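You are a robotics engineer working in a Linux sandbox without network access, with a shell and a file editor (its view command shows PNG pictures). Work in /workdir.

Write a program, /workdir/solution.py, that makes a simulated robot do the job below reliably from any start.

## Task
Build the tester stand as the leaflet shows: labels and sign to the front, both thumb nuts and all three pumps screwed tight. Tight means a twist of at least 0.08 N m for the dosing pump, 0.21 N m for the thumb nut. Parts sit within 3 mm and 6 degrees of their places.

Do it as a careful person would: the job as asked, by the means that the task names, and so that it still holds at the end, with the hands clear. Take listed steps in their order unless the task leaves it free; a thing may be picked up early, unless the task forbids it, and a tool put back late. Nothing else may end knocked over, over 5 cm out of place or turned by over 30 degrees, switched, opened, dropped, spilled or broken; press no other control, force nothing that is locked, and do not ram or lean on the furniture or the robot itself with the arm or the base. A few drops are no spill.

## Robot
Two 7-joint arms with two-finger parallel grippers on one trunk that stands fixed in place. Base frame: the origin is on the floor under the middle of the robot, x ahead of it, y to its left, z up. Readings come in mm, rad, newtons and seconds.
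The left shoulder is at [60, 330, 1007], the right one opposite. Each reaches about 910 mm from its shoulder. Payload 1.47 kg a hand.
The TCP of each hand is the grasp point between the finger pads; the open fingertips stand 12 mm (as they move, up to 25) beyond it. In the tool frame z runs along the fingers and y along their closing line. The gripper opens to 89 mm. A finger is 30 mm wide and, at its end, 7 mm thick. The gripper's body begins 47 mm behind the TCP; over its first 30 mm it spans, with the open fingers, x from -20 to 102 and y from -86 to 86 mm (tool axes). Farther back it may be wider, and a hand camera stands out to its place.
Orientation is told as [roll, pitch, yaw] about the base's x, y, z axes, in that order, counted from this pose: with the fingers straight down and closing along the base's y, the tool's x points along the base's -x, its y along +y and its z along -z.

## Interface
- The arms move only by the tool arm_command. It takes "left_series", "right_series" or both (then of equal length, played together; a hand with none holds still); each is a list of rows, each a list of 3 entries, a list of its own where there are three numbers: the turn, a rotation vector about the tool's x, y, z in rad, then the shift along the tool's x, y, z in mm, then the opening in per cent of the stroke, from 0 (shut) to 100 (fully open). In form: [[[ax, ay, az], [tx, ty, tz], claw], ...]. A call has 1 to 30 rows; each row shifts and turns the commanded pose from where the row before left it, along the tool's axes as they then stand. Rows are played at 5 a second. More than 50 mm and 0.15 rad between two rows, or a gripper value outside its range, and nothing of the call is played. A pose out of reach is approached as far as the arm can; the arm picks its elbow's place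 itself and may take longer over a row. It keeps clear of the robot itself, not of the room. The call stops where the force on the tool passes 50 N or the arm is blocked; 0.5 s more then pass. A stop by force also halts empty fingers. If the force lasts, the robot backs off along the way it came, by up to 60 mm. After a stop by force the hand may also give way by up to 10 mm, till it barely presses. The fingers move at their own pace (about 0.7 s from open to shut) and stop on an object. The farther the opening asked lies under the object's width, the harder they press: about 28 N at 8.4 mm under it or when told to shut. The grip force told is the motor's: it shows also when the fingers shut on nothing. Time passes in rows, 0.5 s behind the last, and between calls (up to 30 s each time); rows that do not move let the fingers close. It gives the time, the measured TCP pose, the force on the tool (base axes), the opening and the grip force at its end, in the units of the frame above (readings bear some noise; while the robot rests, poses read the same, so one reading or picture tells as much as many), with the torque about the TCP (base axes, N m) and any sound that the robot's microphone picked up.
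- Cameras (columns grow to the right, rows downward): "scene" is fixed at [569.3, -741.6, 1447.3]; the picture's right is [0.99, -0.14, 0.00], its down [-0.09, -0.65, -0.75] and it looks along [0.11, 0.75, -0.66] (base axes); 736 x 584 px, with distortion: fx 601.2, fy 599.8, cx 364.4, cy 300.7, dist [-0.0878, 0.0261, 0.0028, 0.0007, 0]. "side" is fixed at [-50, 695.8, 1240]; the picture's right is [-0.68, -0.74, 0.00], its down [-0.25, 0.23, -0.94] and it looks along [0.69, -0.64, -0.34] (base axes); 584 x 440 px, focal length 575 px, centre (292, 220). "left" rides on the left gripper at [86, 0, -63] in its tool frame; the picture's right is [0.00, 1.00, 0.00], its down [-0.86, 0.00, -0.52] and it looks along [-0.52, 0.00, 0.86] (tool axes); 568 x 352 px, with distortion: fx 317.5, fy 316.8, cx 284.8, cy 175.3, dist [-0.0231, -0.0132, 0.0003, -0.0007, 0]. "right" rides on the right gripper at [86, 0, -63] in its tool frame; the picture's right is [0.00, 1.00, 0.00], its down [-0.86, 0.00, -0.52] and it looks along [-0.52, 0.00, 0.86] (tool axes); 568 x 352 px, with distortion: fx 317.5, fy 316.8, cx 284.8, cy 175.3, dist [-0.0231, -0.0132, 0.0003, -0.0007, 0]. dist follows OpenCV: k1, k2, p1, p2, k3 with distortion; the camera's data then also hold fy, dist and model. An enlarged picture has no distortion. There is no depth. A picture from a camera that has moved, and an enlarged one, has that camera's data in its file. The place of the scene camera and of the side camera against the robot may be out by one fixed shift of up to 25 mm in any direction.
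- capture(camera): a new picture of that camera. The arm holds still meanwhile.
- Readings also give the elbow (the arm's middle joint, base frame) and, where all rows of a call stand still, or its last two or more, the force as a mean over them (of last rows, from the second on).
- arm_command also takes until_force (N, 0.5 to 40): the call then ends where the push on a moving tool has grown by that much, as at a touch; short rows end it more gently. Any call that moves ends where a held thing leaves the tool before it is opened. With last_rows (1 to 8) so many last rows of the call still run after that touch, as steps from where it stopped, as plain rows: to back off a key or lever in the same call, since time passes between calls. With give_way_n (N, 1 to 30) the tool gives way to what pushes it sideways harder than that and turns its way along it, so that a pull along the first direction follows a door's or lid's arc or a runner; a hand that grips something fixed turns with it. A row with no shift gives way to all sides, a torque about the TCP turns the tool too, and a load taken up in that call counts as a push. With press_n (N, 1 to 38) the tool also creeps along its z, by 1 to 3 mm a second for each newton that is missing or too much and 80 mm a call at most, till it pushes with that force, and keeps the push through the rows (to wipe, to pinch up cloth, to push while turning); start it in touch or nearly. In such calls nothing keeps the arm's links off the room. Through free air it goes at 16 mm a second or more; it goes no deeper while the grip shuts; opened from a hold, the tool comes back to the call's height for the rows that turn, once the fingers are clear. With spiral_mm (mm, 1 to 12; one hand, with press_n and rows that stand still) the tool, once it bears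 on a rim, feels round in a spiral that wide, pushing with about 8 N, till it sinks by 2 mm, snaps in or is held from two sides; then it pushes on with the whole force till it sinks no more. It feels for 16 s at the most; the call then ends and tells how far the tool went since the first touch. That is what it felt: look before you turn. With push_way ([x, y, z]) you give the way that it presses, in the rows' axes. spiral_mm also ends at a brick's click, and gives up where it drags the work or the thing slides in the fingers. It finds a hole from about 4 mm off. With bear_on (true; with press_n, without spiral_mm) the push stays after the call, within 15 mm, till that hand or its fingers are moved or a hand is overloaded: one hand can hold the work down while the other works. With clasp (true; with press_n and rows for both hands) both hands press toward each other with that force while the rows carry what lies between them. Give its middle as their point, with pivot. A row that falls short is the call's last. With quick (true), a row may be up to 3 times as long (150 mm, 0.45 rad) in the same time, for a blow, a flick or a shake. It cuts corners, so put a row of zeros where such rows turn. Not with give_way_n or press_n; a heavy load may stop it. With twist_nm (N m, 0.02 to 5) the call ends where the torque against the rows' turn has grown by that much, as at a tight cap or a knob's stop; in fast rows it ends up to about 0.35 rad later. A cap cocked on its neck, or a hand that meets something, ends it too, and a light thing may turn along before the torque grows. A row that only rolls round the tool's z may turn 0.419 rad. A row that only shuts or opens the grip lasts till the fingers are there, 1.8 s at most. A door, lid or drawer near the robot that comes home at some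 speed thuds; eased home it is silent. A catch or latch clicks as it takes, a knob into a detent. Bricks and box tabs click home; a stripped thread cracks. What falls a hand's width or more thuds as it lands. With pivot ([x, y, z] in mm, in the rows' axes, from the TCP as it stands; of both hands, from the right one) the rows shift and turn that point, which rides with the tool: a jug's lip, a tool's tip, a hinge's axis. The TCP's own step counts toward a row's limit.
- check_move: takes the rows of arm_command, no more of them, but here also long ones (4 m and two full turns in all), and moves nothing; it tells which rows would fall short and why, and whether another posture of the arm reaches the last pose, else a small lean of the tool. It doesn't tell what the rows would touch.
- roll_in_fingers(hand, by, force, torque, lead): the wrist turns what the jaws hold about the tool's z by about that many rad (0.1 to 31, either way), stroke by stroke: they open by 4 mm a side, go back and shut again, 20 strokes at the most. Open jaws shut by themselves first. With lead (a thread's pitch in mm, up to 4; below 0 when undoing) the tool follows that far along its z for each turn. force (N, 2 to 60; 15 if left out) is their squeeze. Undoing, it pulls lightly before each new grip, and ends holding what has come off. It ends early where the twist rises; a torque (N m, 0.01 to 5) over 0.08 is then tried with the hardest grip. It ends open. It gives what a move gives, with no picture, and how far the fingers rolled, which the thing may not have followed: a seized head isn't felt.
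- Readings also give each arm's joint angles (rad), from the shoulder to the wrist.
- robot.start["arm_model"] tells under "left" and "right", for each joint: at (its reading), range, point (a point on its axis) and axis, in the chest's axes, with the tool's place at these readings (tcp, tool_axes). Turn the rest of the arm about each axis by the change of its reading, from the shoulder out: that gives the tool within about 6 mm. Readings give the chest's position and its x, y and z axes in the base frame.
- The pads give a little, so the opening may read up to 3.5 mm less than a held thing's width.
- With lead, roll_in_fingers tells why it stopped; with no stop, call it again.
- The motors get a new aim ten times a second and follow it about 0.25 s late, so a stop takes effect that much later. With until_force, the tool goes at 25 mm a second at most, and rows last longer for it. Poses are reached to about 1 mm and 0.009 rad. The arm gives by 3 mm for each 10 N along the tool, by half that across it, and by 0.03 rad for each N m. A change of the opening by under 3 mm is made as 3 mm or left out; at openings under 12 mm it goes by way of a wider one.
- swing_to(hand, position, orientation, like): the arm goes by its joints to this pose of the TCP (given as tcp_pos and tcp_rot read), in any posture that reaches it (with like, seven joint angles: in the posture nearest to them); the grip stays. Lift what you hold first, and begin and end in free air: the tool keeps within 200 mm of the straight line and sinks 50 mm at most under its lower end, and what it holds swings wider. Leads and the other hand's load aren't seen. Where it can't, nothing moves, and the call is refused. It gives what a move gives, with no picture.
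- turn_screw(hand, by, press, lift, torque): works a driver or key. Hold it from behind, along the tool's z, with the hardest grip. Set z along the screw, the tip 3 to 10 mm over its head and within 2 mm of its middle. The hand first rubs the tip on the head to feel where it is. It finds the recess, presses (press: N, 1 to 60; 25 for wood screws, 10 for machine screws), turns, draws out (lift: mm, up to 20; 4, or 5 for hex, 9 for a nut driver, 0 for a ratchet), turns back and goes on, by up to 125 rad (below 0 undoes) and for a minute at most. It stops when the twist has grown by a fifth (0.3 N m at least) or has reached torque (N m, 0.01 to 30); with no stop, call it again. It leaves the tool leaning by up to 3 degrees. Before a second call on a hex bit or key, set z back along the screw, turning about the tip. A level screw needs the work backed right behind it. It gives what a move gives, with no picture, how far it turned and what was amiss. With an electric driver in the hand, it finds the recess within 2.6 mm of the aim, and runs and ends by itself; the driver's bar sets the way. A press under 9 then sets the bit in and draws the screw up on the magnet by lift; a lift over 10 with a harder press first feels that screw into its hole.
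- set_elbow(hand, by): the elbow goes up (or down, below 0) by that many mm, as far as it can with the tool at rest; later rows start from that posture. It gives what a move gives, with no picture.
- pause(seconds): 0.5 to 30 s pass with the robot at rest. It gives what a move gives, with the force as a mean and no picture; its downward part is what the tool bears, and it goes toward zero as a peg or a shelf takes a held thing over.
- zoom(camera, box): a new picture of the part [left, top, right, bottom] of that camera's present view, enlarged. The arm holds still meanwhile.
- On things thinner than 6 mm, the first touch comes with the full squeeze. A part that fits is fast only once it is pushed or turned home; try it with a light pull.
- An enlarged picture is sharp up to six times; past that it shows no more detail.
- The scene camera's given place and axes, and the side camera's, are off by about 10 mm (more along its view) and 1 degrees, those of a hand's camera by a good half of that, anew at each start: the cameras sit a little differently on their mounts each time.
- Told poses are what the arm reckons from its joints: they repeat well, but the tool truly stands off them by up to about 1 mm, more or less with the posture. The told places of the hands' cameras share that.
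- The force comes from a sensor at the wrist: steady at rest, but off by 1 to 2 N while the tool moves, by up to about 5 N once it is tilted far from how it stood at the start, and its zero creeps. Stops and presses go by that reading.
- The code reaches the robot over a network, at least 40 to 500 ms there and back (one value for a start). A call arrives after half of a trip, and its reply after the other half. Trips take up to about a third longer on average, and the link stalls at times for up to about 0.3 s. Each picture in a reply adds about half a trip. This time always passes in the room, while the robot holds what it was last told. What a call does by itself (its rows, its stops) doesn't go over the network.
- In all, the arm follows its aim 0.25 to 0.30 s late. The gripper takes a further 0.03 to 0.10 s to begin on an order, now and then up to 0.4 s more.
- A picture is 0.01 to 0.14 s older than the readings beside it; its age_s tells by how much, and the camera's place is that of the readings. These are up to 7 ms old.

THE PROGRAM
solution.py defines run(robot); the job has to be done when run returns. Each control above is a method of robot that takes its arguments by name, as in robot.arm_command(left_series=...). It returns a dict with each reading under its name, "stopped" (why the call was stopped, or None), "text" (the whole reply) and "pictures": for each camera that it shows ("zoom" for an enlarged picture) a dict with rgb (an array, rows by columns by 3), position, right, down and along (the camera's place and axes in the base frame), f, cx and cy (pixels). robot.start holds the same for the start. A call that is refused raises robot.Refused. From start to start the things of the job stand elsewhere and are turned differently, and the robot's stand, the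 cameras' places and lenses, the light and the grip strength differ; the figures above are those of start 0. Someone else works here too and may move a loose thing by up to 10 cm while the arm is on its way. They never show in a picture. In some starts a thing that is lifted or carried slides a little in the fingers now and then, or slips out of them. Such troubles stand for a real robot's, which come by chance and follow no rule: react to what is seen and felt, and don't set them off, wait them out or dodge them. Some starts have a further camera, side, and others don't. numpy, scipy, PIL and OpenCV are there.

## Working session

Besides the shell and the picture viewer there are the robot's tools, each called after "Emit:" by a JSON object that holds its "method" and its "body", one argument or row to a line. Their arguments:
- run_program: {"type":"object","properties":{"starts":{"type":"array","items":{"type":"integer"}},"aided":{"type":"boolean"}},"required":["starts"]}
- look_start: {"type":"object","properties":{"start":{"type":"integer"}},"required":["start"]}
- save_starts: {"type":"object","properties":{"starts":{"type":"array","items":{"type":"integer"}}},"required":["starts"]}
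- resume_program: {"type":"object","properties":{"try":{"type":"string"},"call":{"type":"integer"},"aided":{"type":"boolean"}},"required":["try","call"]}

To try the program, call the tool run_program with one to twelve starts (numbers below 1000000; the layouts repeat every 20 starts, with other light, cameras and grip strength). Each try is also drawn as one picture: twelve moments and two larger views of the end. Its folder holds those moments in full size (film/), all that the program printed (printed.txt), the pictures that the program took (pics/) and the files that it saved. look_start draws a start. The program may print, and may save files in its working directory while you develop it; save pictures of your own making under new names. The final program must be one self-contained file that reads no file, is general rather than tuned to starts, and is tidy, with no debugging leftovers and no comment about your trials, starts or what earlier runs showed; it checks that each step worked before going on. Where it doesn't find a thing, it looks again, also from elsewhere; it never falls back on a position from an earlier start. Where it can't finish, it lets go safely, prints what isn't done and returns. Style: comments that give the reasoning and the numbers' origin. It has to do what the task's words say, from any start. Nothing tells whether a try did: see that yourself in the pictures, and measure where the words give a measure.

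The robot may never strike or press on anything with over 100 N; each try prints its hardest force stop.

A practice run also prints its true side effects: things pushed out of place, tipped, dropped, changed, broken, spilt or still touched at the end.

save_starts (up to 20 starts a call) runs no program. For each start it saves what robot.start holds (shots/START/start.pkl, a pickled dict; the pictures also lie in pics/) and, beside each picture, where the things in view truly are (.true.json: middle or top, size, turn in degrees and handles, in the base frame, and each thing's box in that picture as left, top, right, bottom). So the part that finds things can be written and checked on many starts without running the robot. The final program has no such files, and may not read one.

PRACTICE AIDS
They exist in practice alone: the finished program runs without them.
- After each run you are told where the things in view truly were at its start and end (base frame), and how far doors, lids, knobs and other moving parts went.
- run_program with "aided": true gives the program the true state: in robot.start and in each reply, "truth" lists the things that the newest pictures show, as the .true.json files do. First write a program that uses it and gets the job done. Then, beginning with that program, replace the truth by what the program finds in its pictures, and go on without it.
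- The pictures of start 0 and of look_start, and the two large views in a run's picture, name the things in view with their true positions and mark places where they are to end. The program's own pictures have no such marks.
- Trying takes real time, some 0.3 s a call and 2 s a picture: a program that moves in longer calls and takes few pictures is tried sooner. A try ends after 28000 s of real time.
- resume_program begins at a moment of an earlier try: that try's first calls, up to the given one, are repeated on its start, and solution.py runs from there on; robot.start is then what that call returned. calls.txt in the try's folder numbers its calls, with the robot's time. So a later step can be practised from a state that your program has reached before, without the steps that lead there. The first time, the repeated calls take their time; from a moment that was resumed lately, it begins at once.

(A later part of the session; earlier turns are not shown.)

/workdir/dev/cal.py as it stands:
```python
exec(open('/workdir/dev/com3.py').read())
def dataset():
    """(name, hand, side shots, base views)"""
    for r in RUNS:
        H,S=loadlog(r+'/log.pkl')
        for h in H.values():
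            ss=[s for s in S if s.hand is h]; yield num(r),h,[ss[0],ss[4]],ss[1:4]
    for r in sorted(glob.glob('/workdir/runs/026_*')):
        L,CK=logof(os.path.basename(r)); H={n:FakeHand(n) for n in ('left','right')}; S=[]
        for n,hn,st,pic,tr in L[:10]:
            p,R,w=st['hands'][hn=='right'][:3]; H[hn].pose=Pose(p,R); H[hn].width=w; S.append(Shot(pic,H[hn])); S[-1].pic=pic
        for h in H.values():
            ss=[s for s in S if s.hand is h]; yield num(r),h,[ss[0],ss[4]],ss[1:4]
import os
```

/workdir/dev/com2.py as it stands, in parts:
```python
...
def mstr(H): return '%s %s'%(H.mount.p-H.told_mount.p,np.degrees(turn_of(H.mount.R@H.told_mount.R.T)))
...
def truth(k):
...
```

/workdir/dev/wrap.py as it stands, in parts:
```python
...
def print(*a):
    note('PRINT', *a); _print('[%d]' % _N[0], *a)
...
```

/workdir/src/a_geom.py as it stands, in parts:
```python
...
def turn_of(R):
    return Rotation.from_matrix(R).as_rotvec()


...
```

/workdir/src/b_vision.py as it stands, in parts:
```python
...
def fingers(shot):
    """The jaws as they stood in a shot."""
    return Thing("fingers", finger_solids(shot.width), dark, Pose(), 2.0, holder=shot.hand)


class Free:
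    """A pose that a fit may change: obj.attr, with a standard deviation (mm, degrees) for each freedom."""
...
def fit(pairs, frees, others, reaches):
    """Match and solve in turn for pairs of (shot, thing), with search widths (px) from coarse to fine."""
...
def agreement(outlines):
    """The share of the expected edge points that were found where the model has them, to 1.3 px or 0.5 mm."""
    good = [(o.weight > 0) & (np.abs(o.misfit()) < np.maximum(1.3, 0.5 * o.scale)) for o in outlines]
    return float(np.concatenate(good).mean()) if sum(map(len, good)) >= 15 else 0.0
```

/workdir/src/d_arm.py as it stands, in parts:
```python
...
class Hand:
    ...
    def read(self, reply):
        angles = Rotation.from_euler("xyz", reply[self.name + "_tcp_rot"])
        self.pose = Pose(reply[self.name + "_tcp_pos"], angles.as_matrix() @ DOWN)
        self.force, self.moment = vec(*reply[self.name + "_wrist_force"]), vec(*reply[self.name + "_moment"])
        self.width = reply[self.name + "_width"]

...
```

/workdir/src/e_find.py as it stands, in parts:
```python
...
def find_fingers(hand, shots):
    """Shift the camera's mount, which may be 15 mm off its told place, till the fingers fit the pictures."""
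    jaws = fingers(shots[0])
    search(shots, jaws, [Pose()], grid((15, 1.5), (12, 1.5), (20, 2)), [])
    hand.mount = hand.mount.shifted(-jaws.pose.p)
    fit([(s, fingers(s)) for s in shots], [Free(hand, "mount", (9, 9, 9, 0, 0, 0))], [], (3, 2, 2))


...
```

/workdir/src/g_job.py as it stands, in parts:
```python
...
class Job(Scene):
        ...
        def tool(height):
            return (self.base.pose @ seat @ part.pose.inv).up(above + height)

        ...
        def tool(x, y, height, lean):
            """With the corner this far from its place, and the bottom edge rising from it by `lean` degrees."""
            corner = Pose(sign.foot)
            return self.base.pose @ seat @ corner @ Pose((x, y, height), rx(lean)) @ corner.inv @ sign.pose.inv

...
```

```bash
cd /workdir && cat > /tmp/a.py <<'E'
exec(open('dev/cal.py').read())
for k,h,side,views in dataset():
    if (k,h.name) not in ((41,'right'),(42,'right'),(44,'right'),(41,'left')): continue
    find_fingers(h,[side[0],views[0]]); T=truth(k); b=T[0]; al=views+side
    print(k,h.name,mstr(h))
    things=[t for t in T if t.name in('base','pump','nut','sign','locking plate')]
    fr=[Free(h,'mount',(5,5,5,1,1,1))]+[Free(s,'tool',(3,3,3,.15,.15,.15)) for s in al]
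    T0=[s.tool for s in al]
    o=fit([(s,t) for s in al for t in things+[fingers(s)]],fr,T,(8,6,4,3,2,1.5,1.5)); print(mstr(h))
    for s,t in zip(al,T0): print(t,s.tool.p-t.p,np.degrees(turn_of(s.tool.R@t.R.T)),round(agreement([x for x in o if x.shot is s]),2),round(agreement([x for x in o if x.shot is s and x.thing.name=='fingers']),2))
E
time python3 /tmp/a.py; tail -22 runs/026_start41/trace.txt | head -8 | cut -c1-150
```

```text
41 left [ 0.99 -1.29  8.33] [0. 0. 0.]
[ 1.16 -2.05  8.54] [-0.26 -0.13 -0.23]
(615.4, 0.6, 961.5; yaw 0.2, tilt 2.1) [-0.06  1.14 -0.16] [-0.04  0.14 -0.07] 0.93 1.0
(679.0, -5.4, 944.7; yaw 149.9, tilt 16.9) [1.03 0.43 0.37] [0.04 0.02 0.08] 0.93 0.85
(698.2, 67.1, 936.8; yaw -99.9, tilt 1.9) [0.67 0.67 0.03] [-0.03  0.07 -0.01] 0.85 1.0
(467.8, 255.0, 1021.3; yaw 12.0, tilt 13.0) [-0.43 -0.17  0.55] [0.03 0.03 0.04] 0.89 1.0
(649.6, 231.7, 1025.9; yaw 100.1, tilt 5.9) [ 0.05 -0.77  0.23] [0.11 0.01 0.07] 0.91 1.0
41 right [-7.07 -2.71 11.32] [0. 0. 0.]
[-7.17 -1.59 11.42] [ 0.48 -0.11  0.23]
(613.0, 0.7, 962.8; yaw 0.2, tilt 2.3) [ 1.38 -0.16  2.73] [ 0.12 -0.15 -0.12] 0.94 1.0
(688.2, -2.5, 948.9; yaw -150.2, tilt 16.9) [ 3.49 -0.06  3.96] [ 0.16 -0.1  -0.04] 0.92 0.79
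(697.7, -82.3, 939.5; yaw 100.0, tilt 2.2) [ 2.95 -0.52  3.12] [ 0.11 -0.14  0.03] 0.92 1.0
(466.4, -255.6, 1021.3; yaw -12.3, tilt 12.9) [1.06 0.17 2.59] [ 0.29 -0.13 -0.02] 0.97 0.88
(656.6, -225.4, 1029.7; yaw -99.8, tilt 6.1) [2.4  0.23 2.87] [ 0.09 -0.22 -0.14] 0.96 1.0
42 right [ 0.3  -5.99  5.67] [0. 0. 0.]
[ 0.16 -6.27  5.48] [-0.12  0.14 -0.05]
(613.5, 0.9, 960.9; yaw 0.2, tilt 1.7) [-1.4   0.41 -2.26] [-0.17  0.16 -0.05] 0.94 1.0
(685.9, -7.7, 942.2; yaw -150.2, tilt 17.3) [-0.1   0.97 -1.44] [-0.21  0.19  0.03] 0.91 0.86
(693.1, -74.5, 934.0; yaw 99.9, tilt 2.0) [-1.29  0.53 -1.56] [-0.1   0.21  0.05] 0.89 0.91
(467.1, -254.9, 1022.7; yaw -12.0, tilt 13.1) [-0.94  0.59 -1.46] [-0.07  0.12 -0.04] 0.96 0.98
(655.5, -233.1, 1023.9; yaw -99.8, tilt 5.9) [-1.07  1.11 -1.99] [-0.06  0.13  0.07] 0.97 0.98
44 right [ 3.29 -1.89 -0.03] [0. 0. 0.]
[ 3.14 -2.19 -0.23] [-0.01  0.13 -0.16]
(614.8, -0.4, 962.7; yaw 0.1, tilt 1.9) [-0.43  1.91  1.64] [ 0.1  -0.08 -0.05] 0.94 1.0
(683.4, -3.7, 937.2; yaw -150.1, tilt 17.3) [0.83 1.27 0.84] [0.07 0.07 0.01] 0.94 0.88
(696.3, -70.2, 927.7; yaw 99.9, tilt 1.7) [0.47 0.31 0.76] [-0.03  0.04  0.04] 0.93 0.98
(467.4, -255.8, 1021.3; yaw -12.0, tilt 13.0) [0.28 0.56 0.94] [ 0.01  0.04 -0.02] 0.97 1.0
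(651.8, -233.6, 1017.1; yaw -99.9, tilt 6.2) [0.37 0.81 0.11] [ 0.04 -0.02  0.03] 0.96 0.94
   # refine ('drip tray', (-29.6, 16.7, 38.5; yaw -90.0, tilt 3.4)) 0.93 cpu 0.0 
   # sight ('drip tray', (-29.9, 16.6, 32.5; yaw -90.0, tilt 0.0)) 0.93 cpu 0.1 
79 t=147.1 arm_ r n=3  (640.1, 28.5, 791.9; yaw -90.1, tilt 0.2) F[0.5 0.2 0.5] M[-0.12 -0.03  0.08] w=2.8
80 t=148.4 arm_ r n=4 {'until_force': 4.0} (640.5, 28.0, 786.7; yaw -90.2, tilt 0.2) F[ 0.1 -0.1  0.2] M[-0.08 -0.02  0.07] w=3.2 STOP stopped in row 
81 t=149.6 arm_ r n=2  (640.3, 29.3, 788.9; yaw -90.2, tilt 0.0) F[ 0.3  0.2 -0.4] M[-0.01 -0.02  0.05] w=2.8
82 t=151.1 arm_ r n=6 {'until_force': 4.0} (640.5, 27.9, 786.9; yaw -90.2, tilt 0.1) F[ 0.3 -0.1  0.2] M[-0.06 -0.02  0.05] w=3.2 STOP stopped in row 
   # short drip tray 4.0
   # PRINT trouble: the drip tray stopped 4.0 mm above its seat
real	0m10.478s
user	0m14.471s
sys	0m0.306s
```

```bash
cd /workdir && ls && wc -l src/*.py dev/*.py && cat src/a_geom.py src/b_vision.py
```

```text
dev
pics
runs
shots
solution.py
src
start0
    92 src/a_geom.py
   376 src/b_vision.py
   204 src/c_parts.py
   178 src/d_arm.py
   175 src/e_find.py
   212 src/f_scene.py
   308 src/g_job.py
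    14 dev/cal.py
    49 dev/com2.py
    32 dev/com3.py
    78 dev/common.py
     8 dev/e1.py
    11 dev/e10.py
    17 dev/e11.py
    21 dev/e12.py
    29 dev/e13.py
    37 dev/e14.py
    15 dev/e15.py
    16 dev/e16.py
     8 dev/e17.py
    17 dev/e18.py
    22 dev/e2.py
    29 dev/e3.py
    23 dev/e4.py
    33 dev/e5.py
    33 dev/e6.py
    29 dev/e7.py
    22 dev/e8.py
    13 dev/e9.py
     8 dev/ed.py
    22 dev/g1.py
    35 dev/g10.py
     9 dev/g2.py
    28 dev/g3.py
    25 dev/g4.py
    28 dev/g5.py
     6 dev/g6.py
    18 dev/g7.py
    23 dev/g8.py
     5 dev/g9.py
    31 dev/kin.py
    59 dev/lib0.py
    73 dev/lib1.py
    56 dev/models0.py
    16 dev/mont.py
     8 dev/showlog.py
     8 dev/t1.py
    12 dev/util.py
    12 dev/v0.py
    14 dev/v1.py
    20 dev/v2.py
    68 dev/wrap.py
  2685 total
import functools
import math
from itertools import islice
from typing import NamedTuple

import cv2
import numpy as np
from scipy.spatial.transform import Rotation

EX, EY, EZ = np.eye(3)
DOWN = np.diag([-1.0, 1.0, -1.0])      # tool axes at roll = pitch = yaw = 0


def vec(*a):
    return np.array(a, float)


def unit(v):
    return v / (np.linalg.norm(v, axis=-1, keepdims=True) + 1e-12)


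def turn(rotvec):
    return Rotation.from_rotvec(rotvec).as_matrix()


def turn_of(R):
    return Rotation.from_matrix(R).as_rotvec()


def rz(deg):
    return turn(EZ * math.radians(deg))


def rx(deg):
    return turn(EX * math.radians(deg))


def ry(deg):
    return turn(EY * math.radians(deg))


def wrap(deg, period=360.0):
    return (deg + period / 2) % period - period / 2


class Pose:
    """A rigid frame: place p (mm) and axes R (columns)."""

    def __init__(self, p=(0, 0, 0), R=None):
        self.p = np.array(p, float)
        self.R = np.eye(3) if R is None else np.array(R, float)

    def __matmul__(self, other):
        return Pose(self.R @ other.p + self.p, self.R @ other.R)

    def __call__(self, points):
        return np.asarray(points, float) @ self.R.T + self.p

    def __repr__(self):
        return "(%.1f, %.1f, %.1f; yaw %.1f, tilt %.1f)" % (*self.p, self.yaw, self.tilt)

    @property
    def inv(self):
        return Pose(-self.R.T @ self.p, self.R.T)

    @property
    def yaw(self):
        return math.degrees(math.atan2(-self.R[0, 1], self.R[1, 1]))

    @property
    def tilt(self):
        return math.degrees(math.acos(min(1.0, abs(self.R[2, 2]))))

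    def shifted(self, d):
        return Pose(self.p + d, self.R)

    def up(self, h):
        return self.shifted(EZ * h)

    def nudged(self, d):
        """Shifted by d[:3] and turned about its own origin by d[3:], both in the parent's axes."""
        return Pose(self.p + d[:3], turn(d[3:]) @ self.R)


def angle_between(a, b):
    """The turn from one pose to another, in degrees."""
    return math.degrees(np.linalg.norm(turn_of(a.R.T @ b.R)))


def hand_axes(yaw, lean=0.0):
    """Tool axes for a yaw and a lean about the closing line; a positive lean lowers the camera's side."""
    return rz(yaw) @ ry(-lean) @ DOWN


# --------------------------------------------------------------------------------------------
# Pictures and solids
# --------------------------------------------------------------------------------------------

class Shot:
    """One picture of a hand camera, with the tool's pose and the opening when it was taken."""

    def __init__(self, picture, hand):
        self.hand, self.tool, self.width = hand, hand.pose, hand.width
        self.rgb = picture["rgb"].astype(np.float32)
        self.size = vec(self.rgb.shape[1], self.rgb.shape[0])
        self.focal = vec(picture["f"], picture.get("fy", picture["f"]))
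        self.centre = vec(picture["cx"], picture["cy"])
        self.dist = np.array(picture.get("dist", np.zeros(5)), float)

    @property
    def camera(self):
        return self.tool @ self.hand.mount

    def pixels(self, points):
        """Pixels of points given in the camera's frame."""
        k1, k2, p1, p2, k3 = self.dist
        depth = np.maximum(points[..., 2], 1.0)
        x, y = points[..., 0] / depth, points[..., 1] / depth
        r2 = np.minimum(x * x + y * y, 1.5)      # the lens polynomial folds over far outside the picture
        k = 1 + r2 * (k1 + r2 * (k2 + r2 * k3))
        bent = [x * k + 2 * p1 * x * y + p2 * (r2 + 2 * x * x), y * k + p1 * (r2 + 2 * y * y) + 2 * p2 * x * y]
        return np.stack(bent, -1) * self.focal + self.centre

    def project(self, points):
        return self.pixels(self.camera.inv(points))

    def within(self, uv, margin=2):
        return ((uv >= margin) & (uv <= self.size - 1 - margin)).all(-1)

    def rays(self, uv):
        """Unit directions (base frame) through pixels."""
        uv = np.asarray(uv, float)
        ray = np.concatenate([(uv - self.centre) / self.focal, np.ones(uv.shape[:-1] + (1,))], -1)
        for _ in range(3):
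            ray[..., :2] += (uv - self.pixels(ray)) / self.focal
        return unit(ray @ self.camera.R.T)

    def on_level(self, uv, z):
        """Where the rays through pixels meet the height z."""
        ray, eye = self.rays(uv), self.camera.p
        return eye + ray * ((z - eye[2]) / np.minimum(ray[..., 2:], -1e-3))


def sample(image, uv):
    """Bilinear values of an image at an array of pixels of any shape."""
    flat = uv.reshape(-1, 2).astype(np.float32)
    padded = np.zeros((-(-max(len(flat), 1) // 1000) * 1000, 2), np.float32)
    padded[:len(flat)] = flat
    out = cv2.remap(image, padded.reshape(-1, 1000, 2), None, cv2.INTER_LINEAR, borderMode=cv2.BORDER_REPLICATE)
    return out.reshape((-1,) + image.shape[2:])[:len(flat)].reshape(uv.shape[:-1] + image.shape[2:])


class Box:
    """A block along its model's axes. `own` is 1 where it has the model's colour, 0 for a label."""

    def __init__(self, xs, ys, zs, rounding=0.0, own=1, drawn=True):
        self.lo, self.hi = np.sort(np.array([xs, ys, zs], float), axis=1).T
        self.rounding, self.own, self.drawn = rounding, own, drawn

    def hit(self, eye, rays):
        """Distance along each ray (inf for a miss), and the upward part of the face that it meets."""
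        rays = np.where(np.abs(rays) < 1e-9, 1e-9, rays)
        a, b = (self.lo - eye) / rays, (self.hi - eye) / rays
        near = np.minimum(a, b)
        t = near.max(1)
        met = (t < np.maximum(a, b).min(1)) & (t > 0)
        return np.where(met, t, np.inf), (near.argmax(1) == 2) * -np.sign(rays[:, 2])

    def distance(self, points):
        d = np.maximum(self.lo - points, points - self.hi)
        return np.linalg.norm(np.maximum(d, 0), axis=-1) + np.minimum(d.max(-1), 0)

    def edges(self, eye, step):
        """Points on the sharp edges, their tangents, and where the rounded edges appear from the eye."""
        out, r = [], self.rounding
        for along in range(3):
            i, j = (along + 1) % 3, (along + 2) % 3
            length = self.hi[along] - self.lo[along] - 2 * r - 2
            if length < 1:
                continue
            n = max(1, round(length / step))
            for si in (-1, 1):
                for sj in (-1, 1):
                    p = np.zeros((n, 3))
                    p[:, along] = self.lo[along] + r + 1 + (np.arange(n) + 0.5) / n * length
                    p[:, i], p[:, j] = (self.hi if si > 0 else self.lo)[i], (self.hi if sj > 0 else self.lo)[j]
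                    faces = int(si * (eye[i] - p[0, i]) > 0) + int(sj * (eye[j] - p[0, j]) > 0)
                    if faces == 0:
                        continue
                    tangent, corner = np.eye(3)[along], si * np.eye(3)[i] + sj * np.eye(3)[j]
                    way = unit(corner if faces == 2 else np.cross(tangent, eye - p[0]))
                    out.append((p, np.tile(tangent, (n, 1)), p + r * (way * np.sign(way @ corner) - corner)))
        return out


class Rod:
    """A cylinder along its model's z. A hole or a mouth is a very flat one with own = 0."""

    def __init__(self, x, y, radius, zs, rounding=0.0, own=1, drawn=True):
        self.mid, self.radius, self.zs = vec(x, y, 0), radius, zs
        self.lo, self.hi = vec(x - radius, y - radius, zs[0]), vec(x + radius, y + radius, zs[1])
        self.rounding, self.own, self.drawn = rounding, own, drawn

    def hit(self, eye, rays):
        o, flat = (eye - self.mid)[:2], rays[:, :2]
        a, b = (flat * flat).sum(1) + 1e-12, flat @ o
        square = b * b - a * (o @ o - self.radius ** 2)
        root = np.sqrt(np.maximum(square, 0))
        rise = np.where(np.abs(rays[:, 2]) < 1e-9, 1e-9, rays[:, 2])
        za, zb = (self.zs[0] - eye[2]) / rise, (self.zs[1] - eye[2]) / rise
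        side, cap = (-b - root) / a, np.minimum(za, zb)
        t = np.maximum(side, cap)
        met = (square > 0) & (t < np.minimum((root - b) / a, np.maximum(za, zb))) & (t > 0)
        return np.where(met, t, np.inf), (cap > side) * -np.sign(rise)

    def distance(self, points):
        d = np.stack([np.linalg.norm((points - self.mid)[..., :2], axis=-1) - self.radius,
                      np.maximum(self.zs[0] - points[..., 2], points[..., 2] - self.zs[1])], -1)
        return np.linalg.norm(np.maximum(d, 0), axis=-1) + np.minimum(d.max(-1), 0)

    def edges(self, eye, step):
        out, r = [], self.rounding
        angles = np.linspace(0, 2 * np.pi, max(20, int(2 * np.pi * self.radius / step)), endpoint=False)
        radial = np.stack([np.cos(angles), np.sin(angles), 0 * angles], 1)
        tangent = np.cross(EZ, radial)
        height = self.zs[1] - self.zs[0]
        for z, sign in ((self.zs[1], 1), (self.zs[0], -1))[:2 if height > 1 else 1]:
            p = self.mid + radial * self.radius + EZ * z
            corner = radial + sign * EZ
            both = (((eye - p) * radial).sum(1) > 0) & (sign * (eye[2] - z) > 0)
            way = unit(np.where(both[:, None], corner, np.cross(tangent, eye - p)))
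            out.append((p, tangent, p + r * (way * np.sign((way * corner).sum(1))[:, None] - corner)))
        o = (eye - self.mid)[:2]
        if np.linalg.norm(o) > self.radius + 1 and height > 2 * r + 3:
            n = max(2, round(height / step))
            zs = self.zs[0] + r + 1 + (np.arange(n) + 0.5) / n * (height - 2 * r - 2)
            for sign in (-1, 1):
                a = math.atan2(o[1], o[0]) + sign * math.acos(self.radius / np.linalg.norm(o))
                p = self.mid + self.radius * vec(math.cos(a), math.sin(a), 0) + zs[:, None] * EZ
                out.append((p, np.tile(EZ, (n, 1)), p))
        return out


class Thing:
    """A model (solids, and a tone that is high on its colour) at a pose.

    The pose is in the robot's frame, or in that of its `holder`: a hand, or the stand's base. With
    `creases` the edges between its own faces count too: light comes from above, so tops are brighter.
    """

    shiny = False

    def __init__(self, name, solids, tone=None, pose=None, step=3.0, creases=False, holder=None):
        self.name, self.solids, self.tone, self.pose = name, solids, tone, pose
        self.step, self.creases, self.holder = step, creases, holder
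        self.lo = np.min([s.lo for s in solids], 0)
        self.hi = np.max([s.hi for s in solids], 0)

    def place(self, shot=None):
        """The pose in the robot's frame, now or when the shot was taken."""
        if self.holder is None:
            return self.pose
        return (shot.tool if shot is not None and shot.hand is self.holder else self.holder.pose) @ self.pose

    def shade(self, rgb):
        """What is higher inside the thing than outside at its edges: its tone, or the glare that bleaches metal."""
        return self.tone(rgb) + self.shiny * np.clip((rgb[..., :2].min(-1) - 215) / 35, 0, 1)

    def hit(self, eye, rays):
        """Distance, upward part and `own` of what rays in the model's frame meet first."""
        t, up, own = np.full(len(rays), np.inf), np.zeros(len(rays)), np.zeros(len(rays))
        for solid in self.solids:
            ts, ups = solid.hit(eye, rays)
            nearer = ts < t
            t[nearer], up[nearer], own[nearer] = ts[nearer], ups[nearer], solid.own
        return t, up, own

    def distance(self, points):
        local = self.place().inv(points)
        return np.min([s.distance(local) for s in self.solids], 0)


def hidden(shot, points, others):
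    """Which points (base frame) lie behind one of the other things in this shot."""
    out = np.zeros(len(points), bool)
    for other in others:
        back = other.place(shot).inv
        eye = back(shot.camera.p)
        way = back(points) - eye
        near = np.isfinite(Box(*zip(other.lo, other.hi)).hit(eye, unit(way))[0]) | \
            ((eye > other.lo) & (eye < other.hi)).all()
        if near.any():
            out[near] |= other.hit(eye, unit(way[near]))[0] < np.linalg.norm(way[near], axis=1) - 1.0
    return out


# --------------------------------------------------------------------------------------------
# Fitting models to the edges in pictures
# --------------------------------------------------------------------------------------------

def brightness(rgb):
    return rgb.mean(-1)


class Outline:
    """The edges that a thing should show in a shot: model points, and image normals to the duller side."""

    def __init__(self, shot, thing, others, creases=True):
        self.shot, self.thing = shot, thing
        place = thing.place(shot)
        eye = place.inv(shot.camera.p)
        pieces = [e for s in thing.solids if s.drawn for e in s.edges(eye, thing.step)]
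        sharp, tangent, points = (np.concatenate(a) for a in zip(*pieces))
        reach = np.linalg.norm(sharp - eye, axis=1)
        across = unit(np.cross(tangent, sharp - eye))
        # Two rays, a hair to either side of each edge, tell whether it shows and which side is which.
        (ta, upa, owna), (tb, upb, ownb) = (thing.hit(eye, unit(sharp + s * 0.15 * across - eye)) for s in (1, -1))
        shows = np.abs(np.minimum(ta, tb) - reach) < 2.0
        side = owna - ownb
        self.crease = side == 0
        if creases and thing.creases:
            higher = np.where(np.isfinite(ta + tb) & (upa > 0), np.clip(np.minimum(tb, 1e6) - np.minimum(ta, 1e6), -9, 9), 0)
            side = np.where(self.crease, np.where(upa != upb, np.sign(upa - upb), np.fix(higher / 4)), side)
        across = across * -np.sign(side)[:, None]
        uv = shot.project(place(points))
        along = shot.project(place(points + 0.5 * tangent)) - uv
        normal = unit(along[:, ::-1] * vec(1, -1))
        normal *= np.sign(((shot.project(place(points + across)) - uv) * normal).sum(1))[:, None]
        keep = shows & (side != 0) & shot.within(uv, 4) & (shot.camera.inv(place(points))[:, 2] > 25)
        for s in (-1.5, 1.5):
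            if keep.any():
                keep[keep] = ~hidden(shot, place(points[keep] + s * across[keep] + unit(eye - points[keep]) * 2), others)
        self.points, self.normal, self.crease = points[keep], normal[keep], self.crease[keep]
        self.scale = shot.focal[0] / reach[keep]        # px to a mm

    def pixels(self):
        return self.shot.project(self.thing.place(self.shot)(self.points))

    def slopes(self, uv, reach):
        """Offsets (px) along each normal, and how steeply the colour changes there in the expected way."""
        offsets = np.arange(-reach - 2.5, reach + 2.6, 0.5)
        lines = uv[:, None] + offsets[:, None] * self.normal[:, None]
        sideways = (self.normal[:, ::-1] * vec(1, -1))[:, None]
        colour = sum(sample(self.shot.rgb, lines + s * sideways) for s in (-1.2, 0, 1.2)) / 3
        tone = np.where(self.crease[:, None], brightness(colour), self.thing.shade(colour))

        def slope(a):
            return (a[:, :-4] + a[:, 1:-3] - a[:, 3:-1] - a[:, 4:]) / 3

        return offsets[2:-2], np.linalg.norm(slope(colour), axis=-1) * (slope(tone) > 0)

    def match(self, reach):
        """Find each edge in the picture within `reach` px; strong and near ones are preferred."""
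        uv = self.pixels()
        offsets, slope = self.slopes(uv, reach)
        left, mid, right = slope[:, :-2], slope[:, 1:-1], slope[:, 2:]
        peak = (mid >= left) & (mid > right) & (mid > 3.0)        # 3 grey levels a pixel is above the grain
        score = peak * np.minimum(mid, 40) * np.exp(-0.7 * (offsets[1:-1] / reach) ** 2)
        rows, best = np.arange(len(uv)), score.argmax(1)
        a, b, c = left[rows, best], mid[rows, best], right[rows, best]
        shift = offsets[1:-1][best] + 0.25 * (a - c) / np.minimum(a - 2 * b + c, -1e-6)
        self.weight = (score[rows, best] > 0) * np.minimum(b / 12, 1.0)
        self.found = uv + self.normal * np.where(self.weight > 0, shift, 0)[:, None]

    def misfit(self):
        return ((self.pixels() - self.found) * self.normal).sum(1)


def fingers(shot):
    """The jaws as they stood in a shot."""
    return Thing("fingers", finger_solids(shot.width), dark, Pose(), 2.0, holder=shot.hand)


class Free:
    """A pose that a fit may change: obj.attr, with a standard deviation (mm, degrees) for each freedom."""

    def __init__(self, obj, attr, spread):
        self.obj, self.attr, self.first = obj, attr, getattr(obj, attr)
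        self.spread = np.r_[spread[:3], np.radians(spread[3:])]
        self.axes = np.flatnonzero(self.spread)
        self.values = np.zeros(len(self.axes))

    def set(self, values):
        self.values, d = values, np.zeros(6)
        d[self.axes] = values * self.spread[self.axes]
        setattr(self.obj, self.attr, self.first.nudged(d))


def solve(outlines, frees, cuts):
    """Gauss-Newton steps that move the free poses onto matched edges; misfits over `cut` px are ignored."""
    def misfits():
        return np.concatenate([o.misfit() for o in outlines])

    trust = np.concatenate([o.weight for o in outlines])
    for cut in cuts:
        error, columns = misfits(), []
        for free in frees:
            values = free.values
            for probe in np.eye(len(values)) * 0.01:
                free.set(values + probe)
                columns.append((misfits() - error) / 0.01)
            free.set(values)
        jacobian, x = np.array(columns).T, np.concatenate([f.values for f in frees])
        # Neighbouring edge points err alike, so each counts as if it were good to 1.5 px only.
        weight = trust * np.clip(1 - (error / cut) ** 2, 0, 1) ** 2 / 1.5 ** 2
        x = x - np.linalg.solve(jacobian.T @ (jacobian * weight[:, None]) + np.eye(len(x)),
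                                jacobian.T @ (weight * error) + x)
        for free, values in zip(frees, np.split(x, np.cumsum([len(f.axes) for f in frees]))):
            free.set(values)


def outlines_of(pairs, others, creases=True):
    out = []
    for shot, thing in pairs:
        around = [o for o in others if o is not thing] + ([] if thing.name == "fingers" else [fingers(shot)])
        out.append(Outline(shot, thing, around, creases))
    return [o for o in out if len(o.points)]


def fit(pairs, frees, others, reaches):
    """Match and solve in turn for pairs of (shot, thing), with search widths (px) from coarse to fine."""
    outlines = []
    for reach in reaches:
        outlines = outlines_of(pairs, others, creases=reach <= 3)
        if not outlines:
            break
        for outline in outlines:
            outline.match(reach)
        solve(outlines, frees, [1.6 * reach, 0.8 * reach])
    return outlines


def grid(*spans):
    """All combinations of (half width, step) ranges, as rows."""
    axes = [np.arange(-round(half / step), round(half / step) + 1) * step for half, step in spans]
    return np.stack(np.meshgrid(*axes, indexing="ij"), -1).reshape(-1, len(spans))


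def search(shots, thing, poses, shifts, others, blur=1.3):
    """Put the thing at the best of all poses x shifts, judged by the edges that it would have there.

    The pictures are blurred by about half a step of the shifts, so that no edge falls between two.
    """
    best, best_pose = -1.0, poses[0]
    slopes = {}
    for shot in shots:
        smooth = cv2.GaussianBlur(shot.rgb, (0, 0), blur)
        layers = np.dstack([smooth, thing.shade(smooth)]).astype(np.float32) * blur
        slopes[shot] = np.gradient(layers, axis=1), np.gradient(layers, axis=0)
    for pose in poses:
        thing.pose, total, count = pose, np.zeros(len(shifts)), 10
        for o in outlines_of([(s, thing) for s in shots], others, creases=False):
            pick = slice(None, None, len(o.points) // 150 + 1)
            place, normal = thing.place(o.shot), o.normal[pick]
            uv = o.shot.project(place(o.points[pick]) + (shifts @ (place.R @ pose.R.T).T)[:, None])
            slope = sum(sample(slopes[o.shot][k], uv) * normal[:, k, None] for k in (0, 1))
            strength = np.minimum(np.linalg.norm(slope[..., :3], axis=-1) / 16, 1) * (slope[..., 3] < 0)
            total, count = total + (strength * o.shot.within(uv)).sum(1), count + len(normal)
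        if total.max() / count > best:
            best, best_pose = total.max() / count, pose.shifted(shifts[total.argmax()])
    thing.pose = best_pose
    return best


def agreement(outlines):
    """The share of the expected edge points that were found where the model has them, to 1.3 px or 0.5 mm."""
    good = [(o.weight > 0) & (np.abs(o.misfit()) < np.maximum(1.3, 0.5 * o.scale)) for o in outlines]
    return float(np.concatenate(good).mean()) if sum(map(len, good)) >= 15 else 0.0
```

```bash
cd /workdir && cat src/c_parts.py src/d_arm.py
```

```text
# --------------------------------------------------------------------------------------------
# The parts. Sizes (mm) are measured on the kit. A model has its origin in the middle of the
# face that it stands on; in the finished stand all models have x to the back and z up.
# --------------------------------------------------------------------------------------------

# Tones are logarithms, so that a change of light or a colour cast shifts the bench's tone and a
# part's by the same amount. The 10 grey levels that are added keep the grain of dark areas small.

def ratio(rgb, over, under):
    return np.log((rgb[..., over] + 10) / (rgb[..., under] + 10))


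def dark(rgb):
    return -np.log(rgb.mean(-1) + 10)


def white(rgb):
    return np.log(rgb[..., 2] + 10)


def bluish(rgb):
    return ratio(rgb, 2, 1)


def green(rgb):
    return ratio(rgb, 1, 0)


def orange(rgb):
    return ratio(rgb, 0, 1)


def yellow(rgb):
    return ratio(rgb, 1, 2) - 2 * np.maximum(np.abs(ratio(rgb, 0, 1) - 0.2) - 0.25, 0)


def tip_reach(width):
    """How far the fingertips stand beyond the TCP. They swing on links of 55 mm: 12 open, 24 shut."""
    return 12 + math.sqrt(55 ** 2 - (35.5 - (88.8 - width) / 2) ** 2) - math.sqrt(55 ** 2 - 35.5 ** 2)


def finger_solids(width):
    """Pads, fingers, their backs and the knuckles, in the tool's frame."""
    tip, solids = tip_reach(width), []
    for s in (1, -1):
        y = width / 2 + 0.17
        solids += [Box((-15.6, 13), (s * y, s * (y + 2)), (tip - 36, tip - 1.3)),
                   Box((-15, 15), (s * (y + 2), s * (y + 6.9)), (tip - 38, tip - 2.5)),
                   Box((-10, 10), (s * (y + 3), s * (y + 12)), (tip - 60, tip - 7), drawn=False),
                   Box((-17, 17), (s * (y + 2), s * (y + 20)), (tip - 75, tip - 36), drawn=False)]
    return solids


def walls(x, y, half_x, half_y, top, thickness=3.5):
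    """The four walls round a pocket of the base."""
    xs, ys, zs = (x - half_x, x + half_x), (y - half_y, y + half_y), (12, top)
    long = (ys[0] - thickness, ys[1] + thickness)
    return [Box((xs[0] - thickness, xs[0]), long, zs, 0.6), Box((xs[1], xs[1] + thickness), long, zs, 0.6),
            Box(xs, (ys[0] - thickness, ys[0]), zs, 0.6), Box(xs, (ys[1], ys[1] + thickness), zs, 0.6)]


RECESS, ROW, SLOT = -41.2, 10.0, 57.1       # x of the base's recess, its row of pockets and posts, its slot
POCKETS = {"yellow": 72.0, "green": 0.0, "orange": -72.0}     # their y, in the leaflet's order of colours
STUDS = (-126.0, 126.0)
FLOOR, SHOULDER, STUD_TOP = 14.0, 96.0, 123.0       # heights of the pockets' floors, the plate's seat, the studs
NECK_TOP = 104.0        # a bottle's height


class Part(Thing):
    """A part of the kit, with what it takes to find and to handle it."""

    contrast = (0.0, 9.0)   # how far (from, to) its colour lies above the bench's in its tone
    period = 360            # degrees after which its outline repeats
    fixture = 0.0           # height above the bench at which it is laid out
    width = 0.0             # what the opening reads while it is held
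    depth = 0.0             # how far it sinks into its seat, or into the fixture that it comes in
    play = 0.5              # degrees that it may lean while it sits there
    foot = (0, 0, 0)        # the point that enters the seat first
    lost = False            # it is not where its pose says

    @property
    def opening(self):
        """6 mm to either side: well over the cameras' error, and narrow enough between two bottles."""
        return self.width + 12

    def grip(self, tips, yaw, lean=0.0):
        """The tool's pose in the part's frame, from the point between the fingertips."""
        return Pose(tips, hand_axes(yaw, lean)) @ Pose((0, 0, -tip_reach(self.width)))


class Thread(NamedTuple):
    """How a part is screwed on."""

    start: float        # mm above its seat at which the thread takes
    pitch: float
    tips: float         # mm above its seat at which the fingertips take it for each stroke
    symmetry: int       # degrees after which the fingers fit it again
    lift: float         # mm that the open hand has to rise to turn back
    pace: float         # degrees to a row
    snug: float         # N m that end a stroke: above the reading's wavering of 0.1
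    tight: float        # N m that it has to hold: what the task asks, and the reading's error on top


class Base(Part):
    contrast, period = (0.3, 9.0), 180

    def __init__(self):
        solids = [Box((-68, 68), (-145, 145), (3.3, 13.4), 1.0)]
        solids += walls(RECESS, 0, 18.7, 95.6, 20) + walls(SLOT, 0, 2.33, 80.2, 29.8)
        for y in POCKETS.values():
            solids += walls(ROW, y, 22.46, 22.46, 36)
        for y in STUDS:
            solids += [Rod(ROW, y, 7.8, (12, SHOULDER), drawn=False), Rod(ROW, y, 4, (SHOULDER, STUD_TOP), drawn=False)]
        super().__init__("base", solids, white, creases=True)


class Tray(Part):
    contrast, period, width, depth = (0.5, 9.0), 180, 2.7, 6.0

    def __init__(self):
        super().__init__("drip tray", [Box((-18, 18), (-95, 95), (0, 18), 2.0)], dark)

    def shade(self, rgb):
        """Its own shadow is darker than its rim (about 65 grey levels), but keeps the bench's warm hue."""
        return dark(np.maximum(rgb, 75)) + 4 * ratio(rgb, 2, 0)

    def grips(self):
        """By a long wall, with the tips just above the recess's rim: there is no room beside the tray.

        The grip is off the middle toward the camera, which then sees the tray's near end.
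        """
        return [self.grip((x, y * side, 8 + 15 * math.sin(math.radians(-lean))), -90 * side, lean)
                for lean in (0, -15) for y in (32, 65) for x in (-17, 17) for side in (1, -1)]


class Bottle(Part):
    contrast, period, width, depth = (0.55, 9.0), 90, 42.4, 22.0

    def __init__(self, colour, tone):
        self.label = Box((-21.45, -21.4), (-16.9, 16.9), (25.6, 70.9), own=0, drawn=False)
        solids = [Box((-21.4, 21.4), (-21.4, 21.4), (0, 81.3), 2.8), Rod(0, 0, 10.45, (80, NECK_TOP)),
                  Rod(0, 0, 7.5, (NECK_TOP, NECK_TOP + 0.05), own=0, drawn=False), self.label]
        super().__init__(colour + " bottle", solids, tone)

    def grips(self):
        return [self.grip((0, 0, 58), yaw, lean) for lean in (-16, -28, 0) for yaw in (180, 90, 270, 0)]


class Plate(Part):
    contrast, period, fixture, width, depth, shiny = (0.13, 0.65), 180, 16.0, 48.1, STUD_TOP - SHOULDER, True

    def __init__(self):
        holes = [Rod(0, y, 12.7, (5, 5.05), own=0) for y in POCKETS.values()]
        holes += [Rod(0, y, 4.8, (5, 5.05), own=0) for y in STUDS]
        super().__init__("locking plate", [Box((-23.8, 23.8), (-139.9, 139.9), (0, 5), 0.3)] + holes, bluish)

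    def grips(self):
        """With the tips below the plate where it lies on its rest, else level with its lower face."""
        return [self.grip((0, 0, -2), yaw, -20) for yaw in (90, -90)] + \
            [self.grip((0, y, 1.2), yaw) for y in (50, -50) for yaw in (90, -90)]


class Nut(Part):
    contrast, period, width, depth, shiny = (0.45, 9.0), 0, 26.5, STUD_TOP - SHOULDER - 5, True
    thread = Thread(start=7.5, pitch=1.25, tips=6.5, symmetry=45, lift=0.0, pace=20.0, snug=0.2, tight=0.3)

    def __init__(self, name):
        solids = [Rod(0, 0, 13.76, (5.2, 17)), Rod(0, 0, 9, (0, 5.2)), Rod(0, 0, 3.75, (17, 17.05), own=0)]
        super().__init__(name, solids, yellow, step=2.0)

    def grips(self):
        return [self.grip((0, 0, 4.6), yaw) for yaw in (180, 150, 210, 120, 240, 90, 270, 60, 300, 30, 330)]


class Pump(Part):
    """Its origin is under the collar; the nozzle points along -x."""

    contrast, fixture, width, depth, foot = (0.5, 9.0), 92.0, 31.0, 83.0, (0, 0, -78)
    thread = Thread(start=6.0, pitch=3.0, tips=5.0, symmetry=180, lift=50.0, pace=11.0, snug=0.11, tight=0.15)

    def __init__(self, name):
        solids = [Rod(0, 0, 15.5, (0, 16), 1.0), Rod(0, 0, 4.8, (15, 27.7)), Rod(0, 0, 11.7, (26.7, 38), 1.5),
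                  Box((-28.4, 0), (-3.8, 3.8), (31, 37), 1.0),
                  Rod(0, 0, 5.5, (-18, 0), own=0, drawn=False), Rod(0, 0, 2, (-78, 0), own=0, drawn=False)]
        super().__init__(name, solids, dark, step=2.0)

    def grips(self):
        """By the collar, the nozzle between the fingers, the tips' lower corner 2.5 mm above the rack."""
        return [self.grip((0, 0, 2.5 + 15 * math.sin(math.radians(-lean))), yaw, lean)
                for lean in (-6, -12, -18, -24) for yaw in (180, 0)]


class Sign(Part):
    contrast, period, fixture, width, depth, play = (0.5, 9.0), 180, 6.0, 4.2, 22.0, 1.4
    foot = (0, -80, 0)      # the corner under the grip

    def __init__(self):
        super().__init__("sign", [Box((-2, 2), (-80, 80), (0, 190), 0.5)], bluish)

    def grips(self):
        """By the top edge. The hand leans along the edge, or the slot would be out of the arm's reach."""
        return [self.grip((0, -63, 166), 90, -50)]


# --------------------------------------------------------------------------------------------
# One arm
# --------------------------------------------------------------------------------------------

STROKE = 88.8           # full opening, as it reads
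WRIST = 247.0           # from the TCP back to the sixth joint's axis (arm model)
WRIST_OFFSET = 76.0     # from that axis sideways to the seventh joint's (arm model)
REACH = 646.0           # upper arm plus forearm are 648.7 in the arm model; the elbow must not go straight
NEAREST = 180.0         # nor may it fold up fully
ROLL_LIMIT = 168.0      # the last joint ends at 175 degrees


class Trouble(Exception):
    """A step did not go as it should. The message says what was seen or felt."""


class Hand:
    """An arm with its gripper and camera. Moves are given as poses and sent as rows from the measured pose."""

    def __init__(self, robot, name):
        self.robot, self.name, self.side = robot, name, 1 if name == "left" else -1
        self.shoulder = vec(*robot.start["chest position"]) + vec(60, 330 * self.side, 0)
        self.read(robot.start)
        self.opening, self.load = STROKE, None
        picture = robot.start["pictures"][name]
        axes = np.array([picture["right"], picture["down"], picture["along"]], float).T
        self.mount = self.pose.inv @ Pose(picture["position"], Rotation.from_matrix(axes).as_matrix())

    def read(self, reply):
        angles = Rotation.from_euler("xyz", reply[self.name + "_tcp_rot"])
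        self.pose = Pose(reply[self.name + "_tcp_pos"], angles.as_matrix() @ DOWN)
        self.force, self.moment = vec(*reply[self.name + "_wrist_force"]), vec(*reply[self.name + "_moment"])
        self.width = reply[self.name + "_width"]

    def look(self):
        return Shot(self.robot.capture(camera=self.name)["pictures"][self.name], self)

    # Reach. The shoulder's three joints meet in a point, so all depends on the way from there to the wrist.

    def to_wrist(self, pose):
        """That way, in the tool's axes."""
        return pose.R.T @ (pose.p - self.shoulder) - WRIST * EZ

    def stretch(self, pose):
        """How far apart the shoulder and the forearm's end have to be."""
        x, y, z = self.to_wrist(pose)
        return math.hypot(z, math.hypot(x, y) - WRIST_OFFSET)

    def roll(self, pose):
        """The last joint's angle in degrees: 0 with the camera on the side away from the shoulder."""
        x, y, _ = self.to_wrist(pose)
        return math.degrees(math.atan2(y, x))

    def reaches(self, pose):
        return NEAREST <= self.stretch(pose) <= REACH + 0.5 and abs(self.roll(pose)) <= ROLL_LIMIT

    def foot(self):
        """The point that has to keep to its path, in the tool's frame: the load's foot, or the fingertips."""
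        return self.load.pose(self.load.foot) if self.load else EZ * tip_reach(self.width)

    def eased(self, pose, about=None):
        """The pose, tipped toward the shoulder by as little as it takes to come within reach (30 degrees at most).

        It tips about a point in the tool's frame, the foot if none is given.
        """
        if self.stretch(pose) <= REACH:
            return pose
        about, axis = pose(self.foot() if about is None else about), unit(np.cross(pose(-WRIST * EZ) - self.shoulder, EZ))
        low, high, best = 0.0, math.radians(30), pose
        for _ in range(9):
            tip = turn(axis * (low + high) / 2)
            tipped = Pose(about + tip @ (pose.p - about), tip @ pose.R)
            if self.stretch(tipped) <= REACH:
                high, best = (low + high) / 2, tipped
            else:
                low = (low + high) / 2
        return best

    def manages(self, pose, play, about):
        """Whether the arm comes to a pose with the tool tipped by no more than `play` degrees."""
        eased = self.eased(pose, about)
        return self.reaches(eased) and angle_between(pose, eased) <= play

    # Moves

    def line(self, start, goal, step, angle):
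        """Eased poses along a straight line. They turn about the vertical the way that the last joint allows."""
        _, _, qz, qw = Rotation.from_matrix(goal.R @ start.R.T).as_quat()
        twist = 2 * math.degrees(math.atan2(qz, qw))
        twist += 360 * round((self.roll(goal) - self.roll(start) - twist) / 360)
        rest = turn_of(start.R.T @ rz(-twist) @ goal.R)
        n = max(np.linalg.norm(goal.p - start.p) / step, math.hypot(twist, math.degrees(np.linalg.norm(rest))) / angle)
        shares = np.linspace(0, 1, max(1, math.ceil(n)) + 1)[1:]
        return [self.eased(Pose(start.p + (goal.p - start.p) * t, rz(twist * t) @ start.R @ turn(rest * t)))
                for t in shares]

    def play(self, poses, **options):
        """Send poses as rows, 30 to a call. Gives the reason if the arm stopped."""
        claw, rows = 100 * min(max(self.opening / STROKE, 0), 1), []
        for a, b in zip([self.pose] + poses, poses):
            spin, shift = turn_of(a.R.T @ b.R), a.R.T @ (b.p - a.p)
            limit = 0.41 if np.abs(spin[:2]).max() < 1e-6 else 0.148        # of a row, as is the 50 mm
            n = max(1, math.ceil(max(np.linalg.norm(spin) / limit, np.linalg.norm(shift) / 49)))
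            rows += [[(spin / n).tolist(), (turn(-spin * k / n) @ shift / n).tolist(), claw] for k in range(n)]
        for first in range(0, len(rows), 30):
            reply = self.robot.arm_command(**{self.name + "_series": rows[first:first + 30]}, **options)
            self.read(reply)
            if reply["stopped"] or "out of reach" in reply["text"]:
                return reply["stopped"] or "fell short of its pose"
        return None

    def go(self, *goals, step=40.0, angle=7.5, **options):
        """Go through poses. A row that stands still at each lets the arm, which lags by 0.3 s, get there."""
        poses = []
        for a, b in zip((self.pose,) + goals, goals):
            poses += self.line(a, b, step, angle)
            poses += poses[-1:]
        return self.play(poses, **options)

    def move(self, *goals, **pace):
        """Go where nothing should be in the way."""
        stopped = self.go(*goals, **pace)
        if stopped:
            raise Trouble("the %s hand stopped: %s" % (self.name, stopped))

    def settle(self, goal, tolerance=0.6):
        """Go to a pose. Friction in the joints leaves about 0.5 mm by chance, so a miss is tried again.

        A miss of over 2.5 mm means that something is in the way, and trying again would press on it.
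        """
        goal, point = self.eased(goal), self.foot()
        self.move(goal, step=15.0)
        for _ in range(3):
            if not tolerance < np.linalg.norm(goal(point) - self.pose(point)) < 2.5:
                break
            self.move(goal)

    def feel(self, goal, force=4.0):
        """Go to a pose gently; True if something is in the way.

        The force reading wavers in motion and ends some moves in free air, so a touch counts only if a
        second, slower try from 2 mm back ends at the same place.
        """
        way, last, step = unit(goal.p - self.pose.p), None, 4.0
        for _ in range(8):
            stopped = self.go(goal, step=step, until_force=force)
            if not stopped:
                return False
            if "as was asked" not in stopped:
                raise Trouble("the %s hand stopped: %s" % (self.name, stopped))
            if last is not None and (self.pose.p - last) @ way < 1.0:
                break
            last, step = self.pose.p, 2.0
            self.move(self.pose.shifted(-2 * way))
        return True

    def twist(self, degrees, pace, **options):
        """Turn the tool clockwise about its own axis, `pace` degrees to a row."""
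        n = max(1, math.ceil(abs(degrees) / pace))
        return self.play([self.pose @ Pose(R=rz(degrees * k / n)) for k in list(range(1, n + 1)) + [n]], **options)

    def set_opening(self, opening):
        self.opening = opening
        self.play([self.pose])

    def swing(self, goal):
        """Go to a pose by the joints, into the posture with the elbow up in which `roll` and `stretch` hold."""
        x, y, _ = goal.p - self.shoulder
        like = [-self.side * math.atan2(y, x), 0.2, 0.0, 1.6, 0.0, 1.3, self.side * math.radians(self.roll(goal))]
        angles = Rotation.from_matrix(goal.R @ DOWN).as_euler("xyz")
        self.read(self.robot.swing_to(hand=self.name, position=goal.p.tolist(), orientation=angles.tolist(), like=like))

    def viewpoint(self, target, yaw, slope, distance):
        """The tool pose from which the camera looks at a point, `slope` degrees off straight down."""
        axes = hand_axes(yaw, slope - 31)       # the camera is tipped 31 degrees toward the fingers
        return Pose(target - axes @ (self.mount.p + distance * self.mount.R[:, 2]), axes)
```

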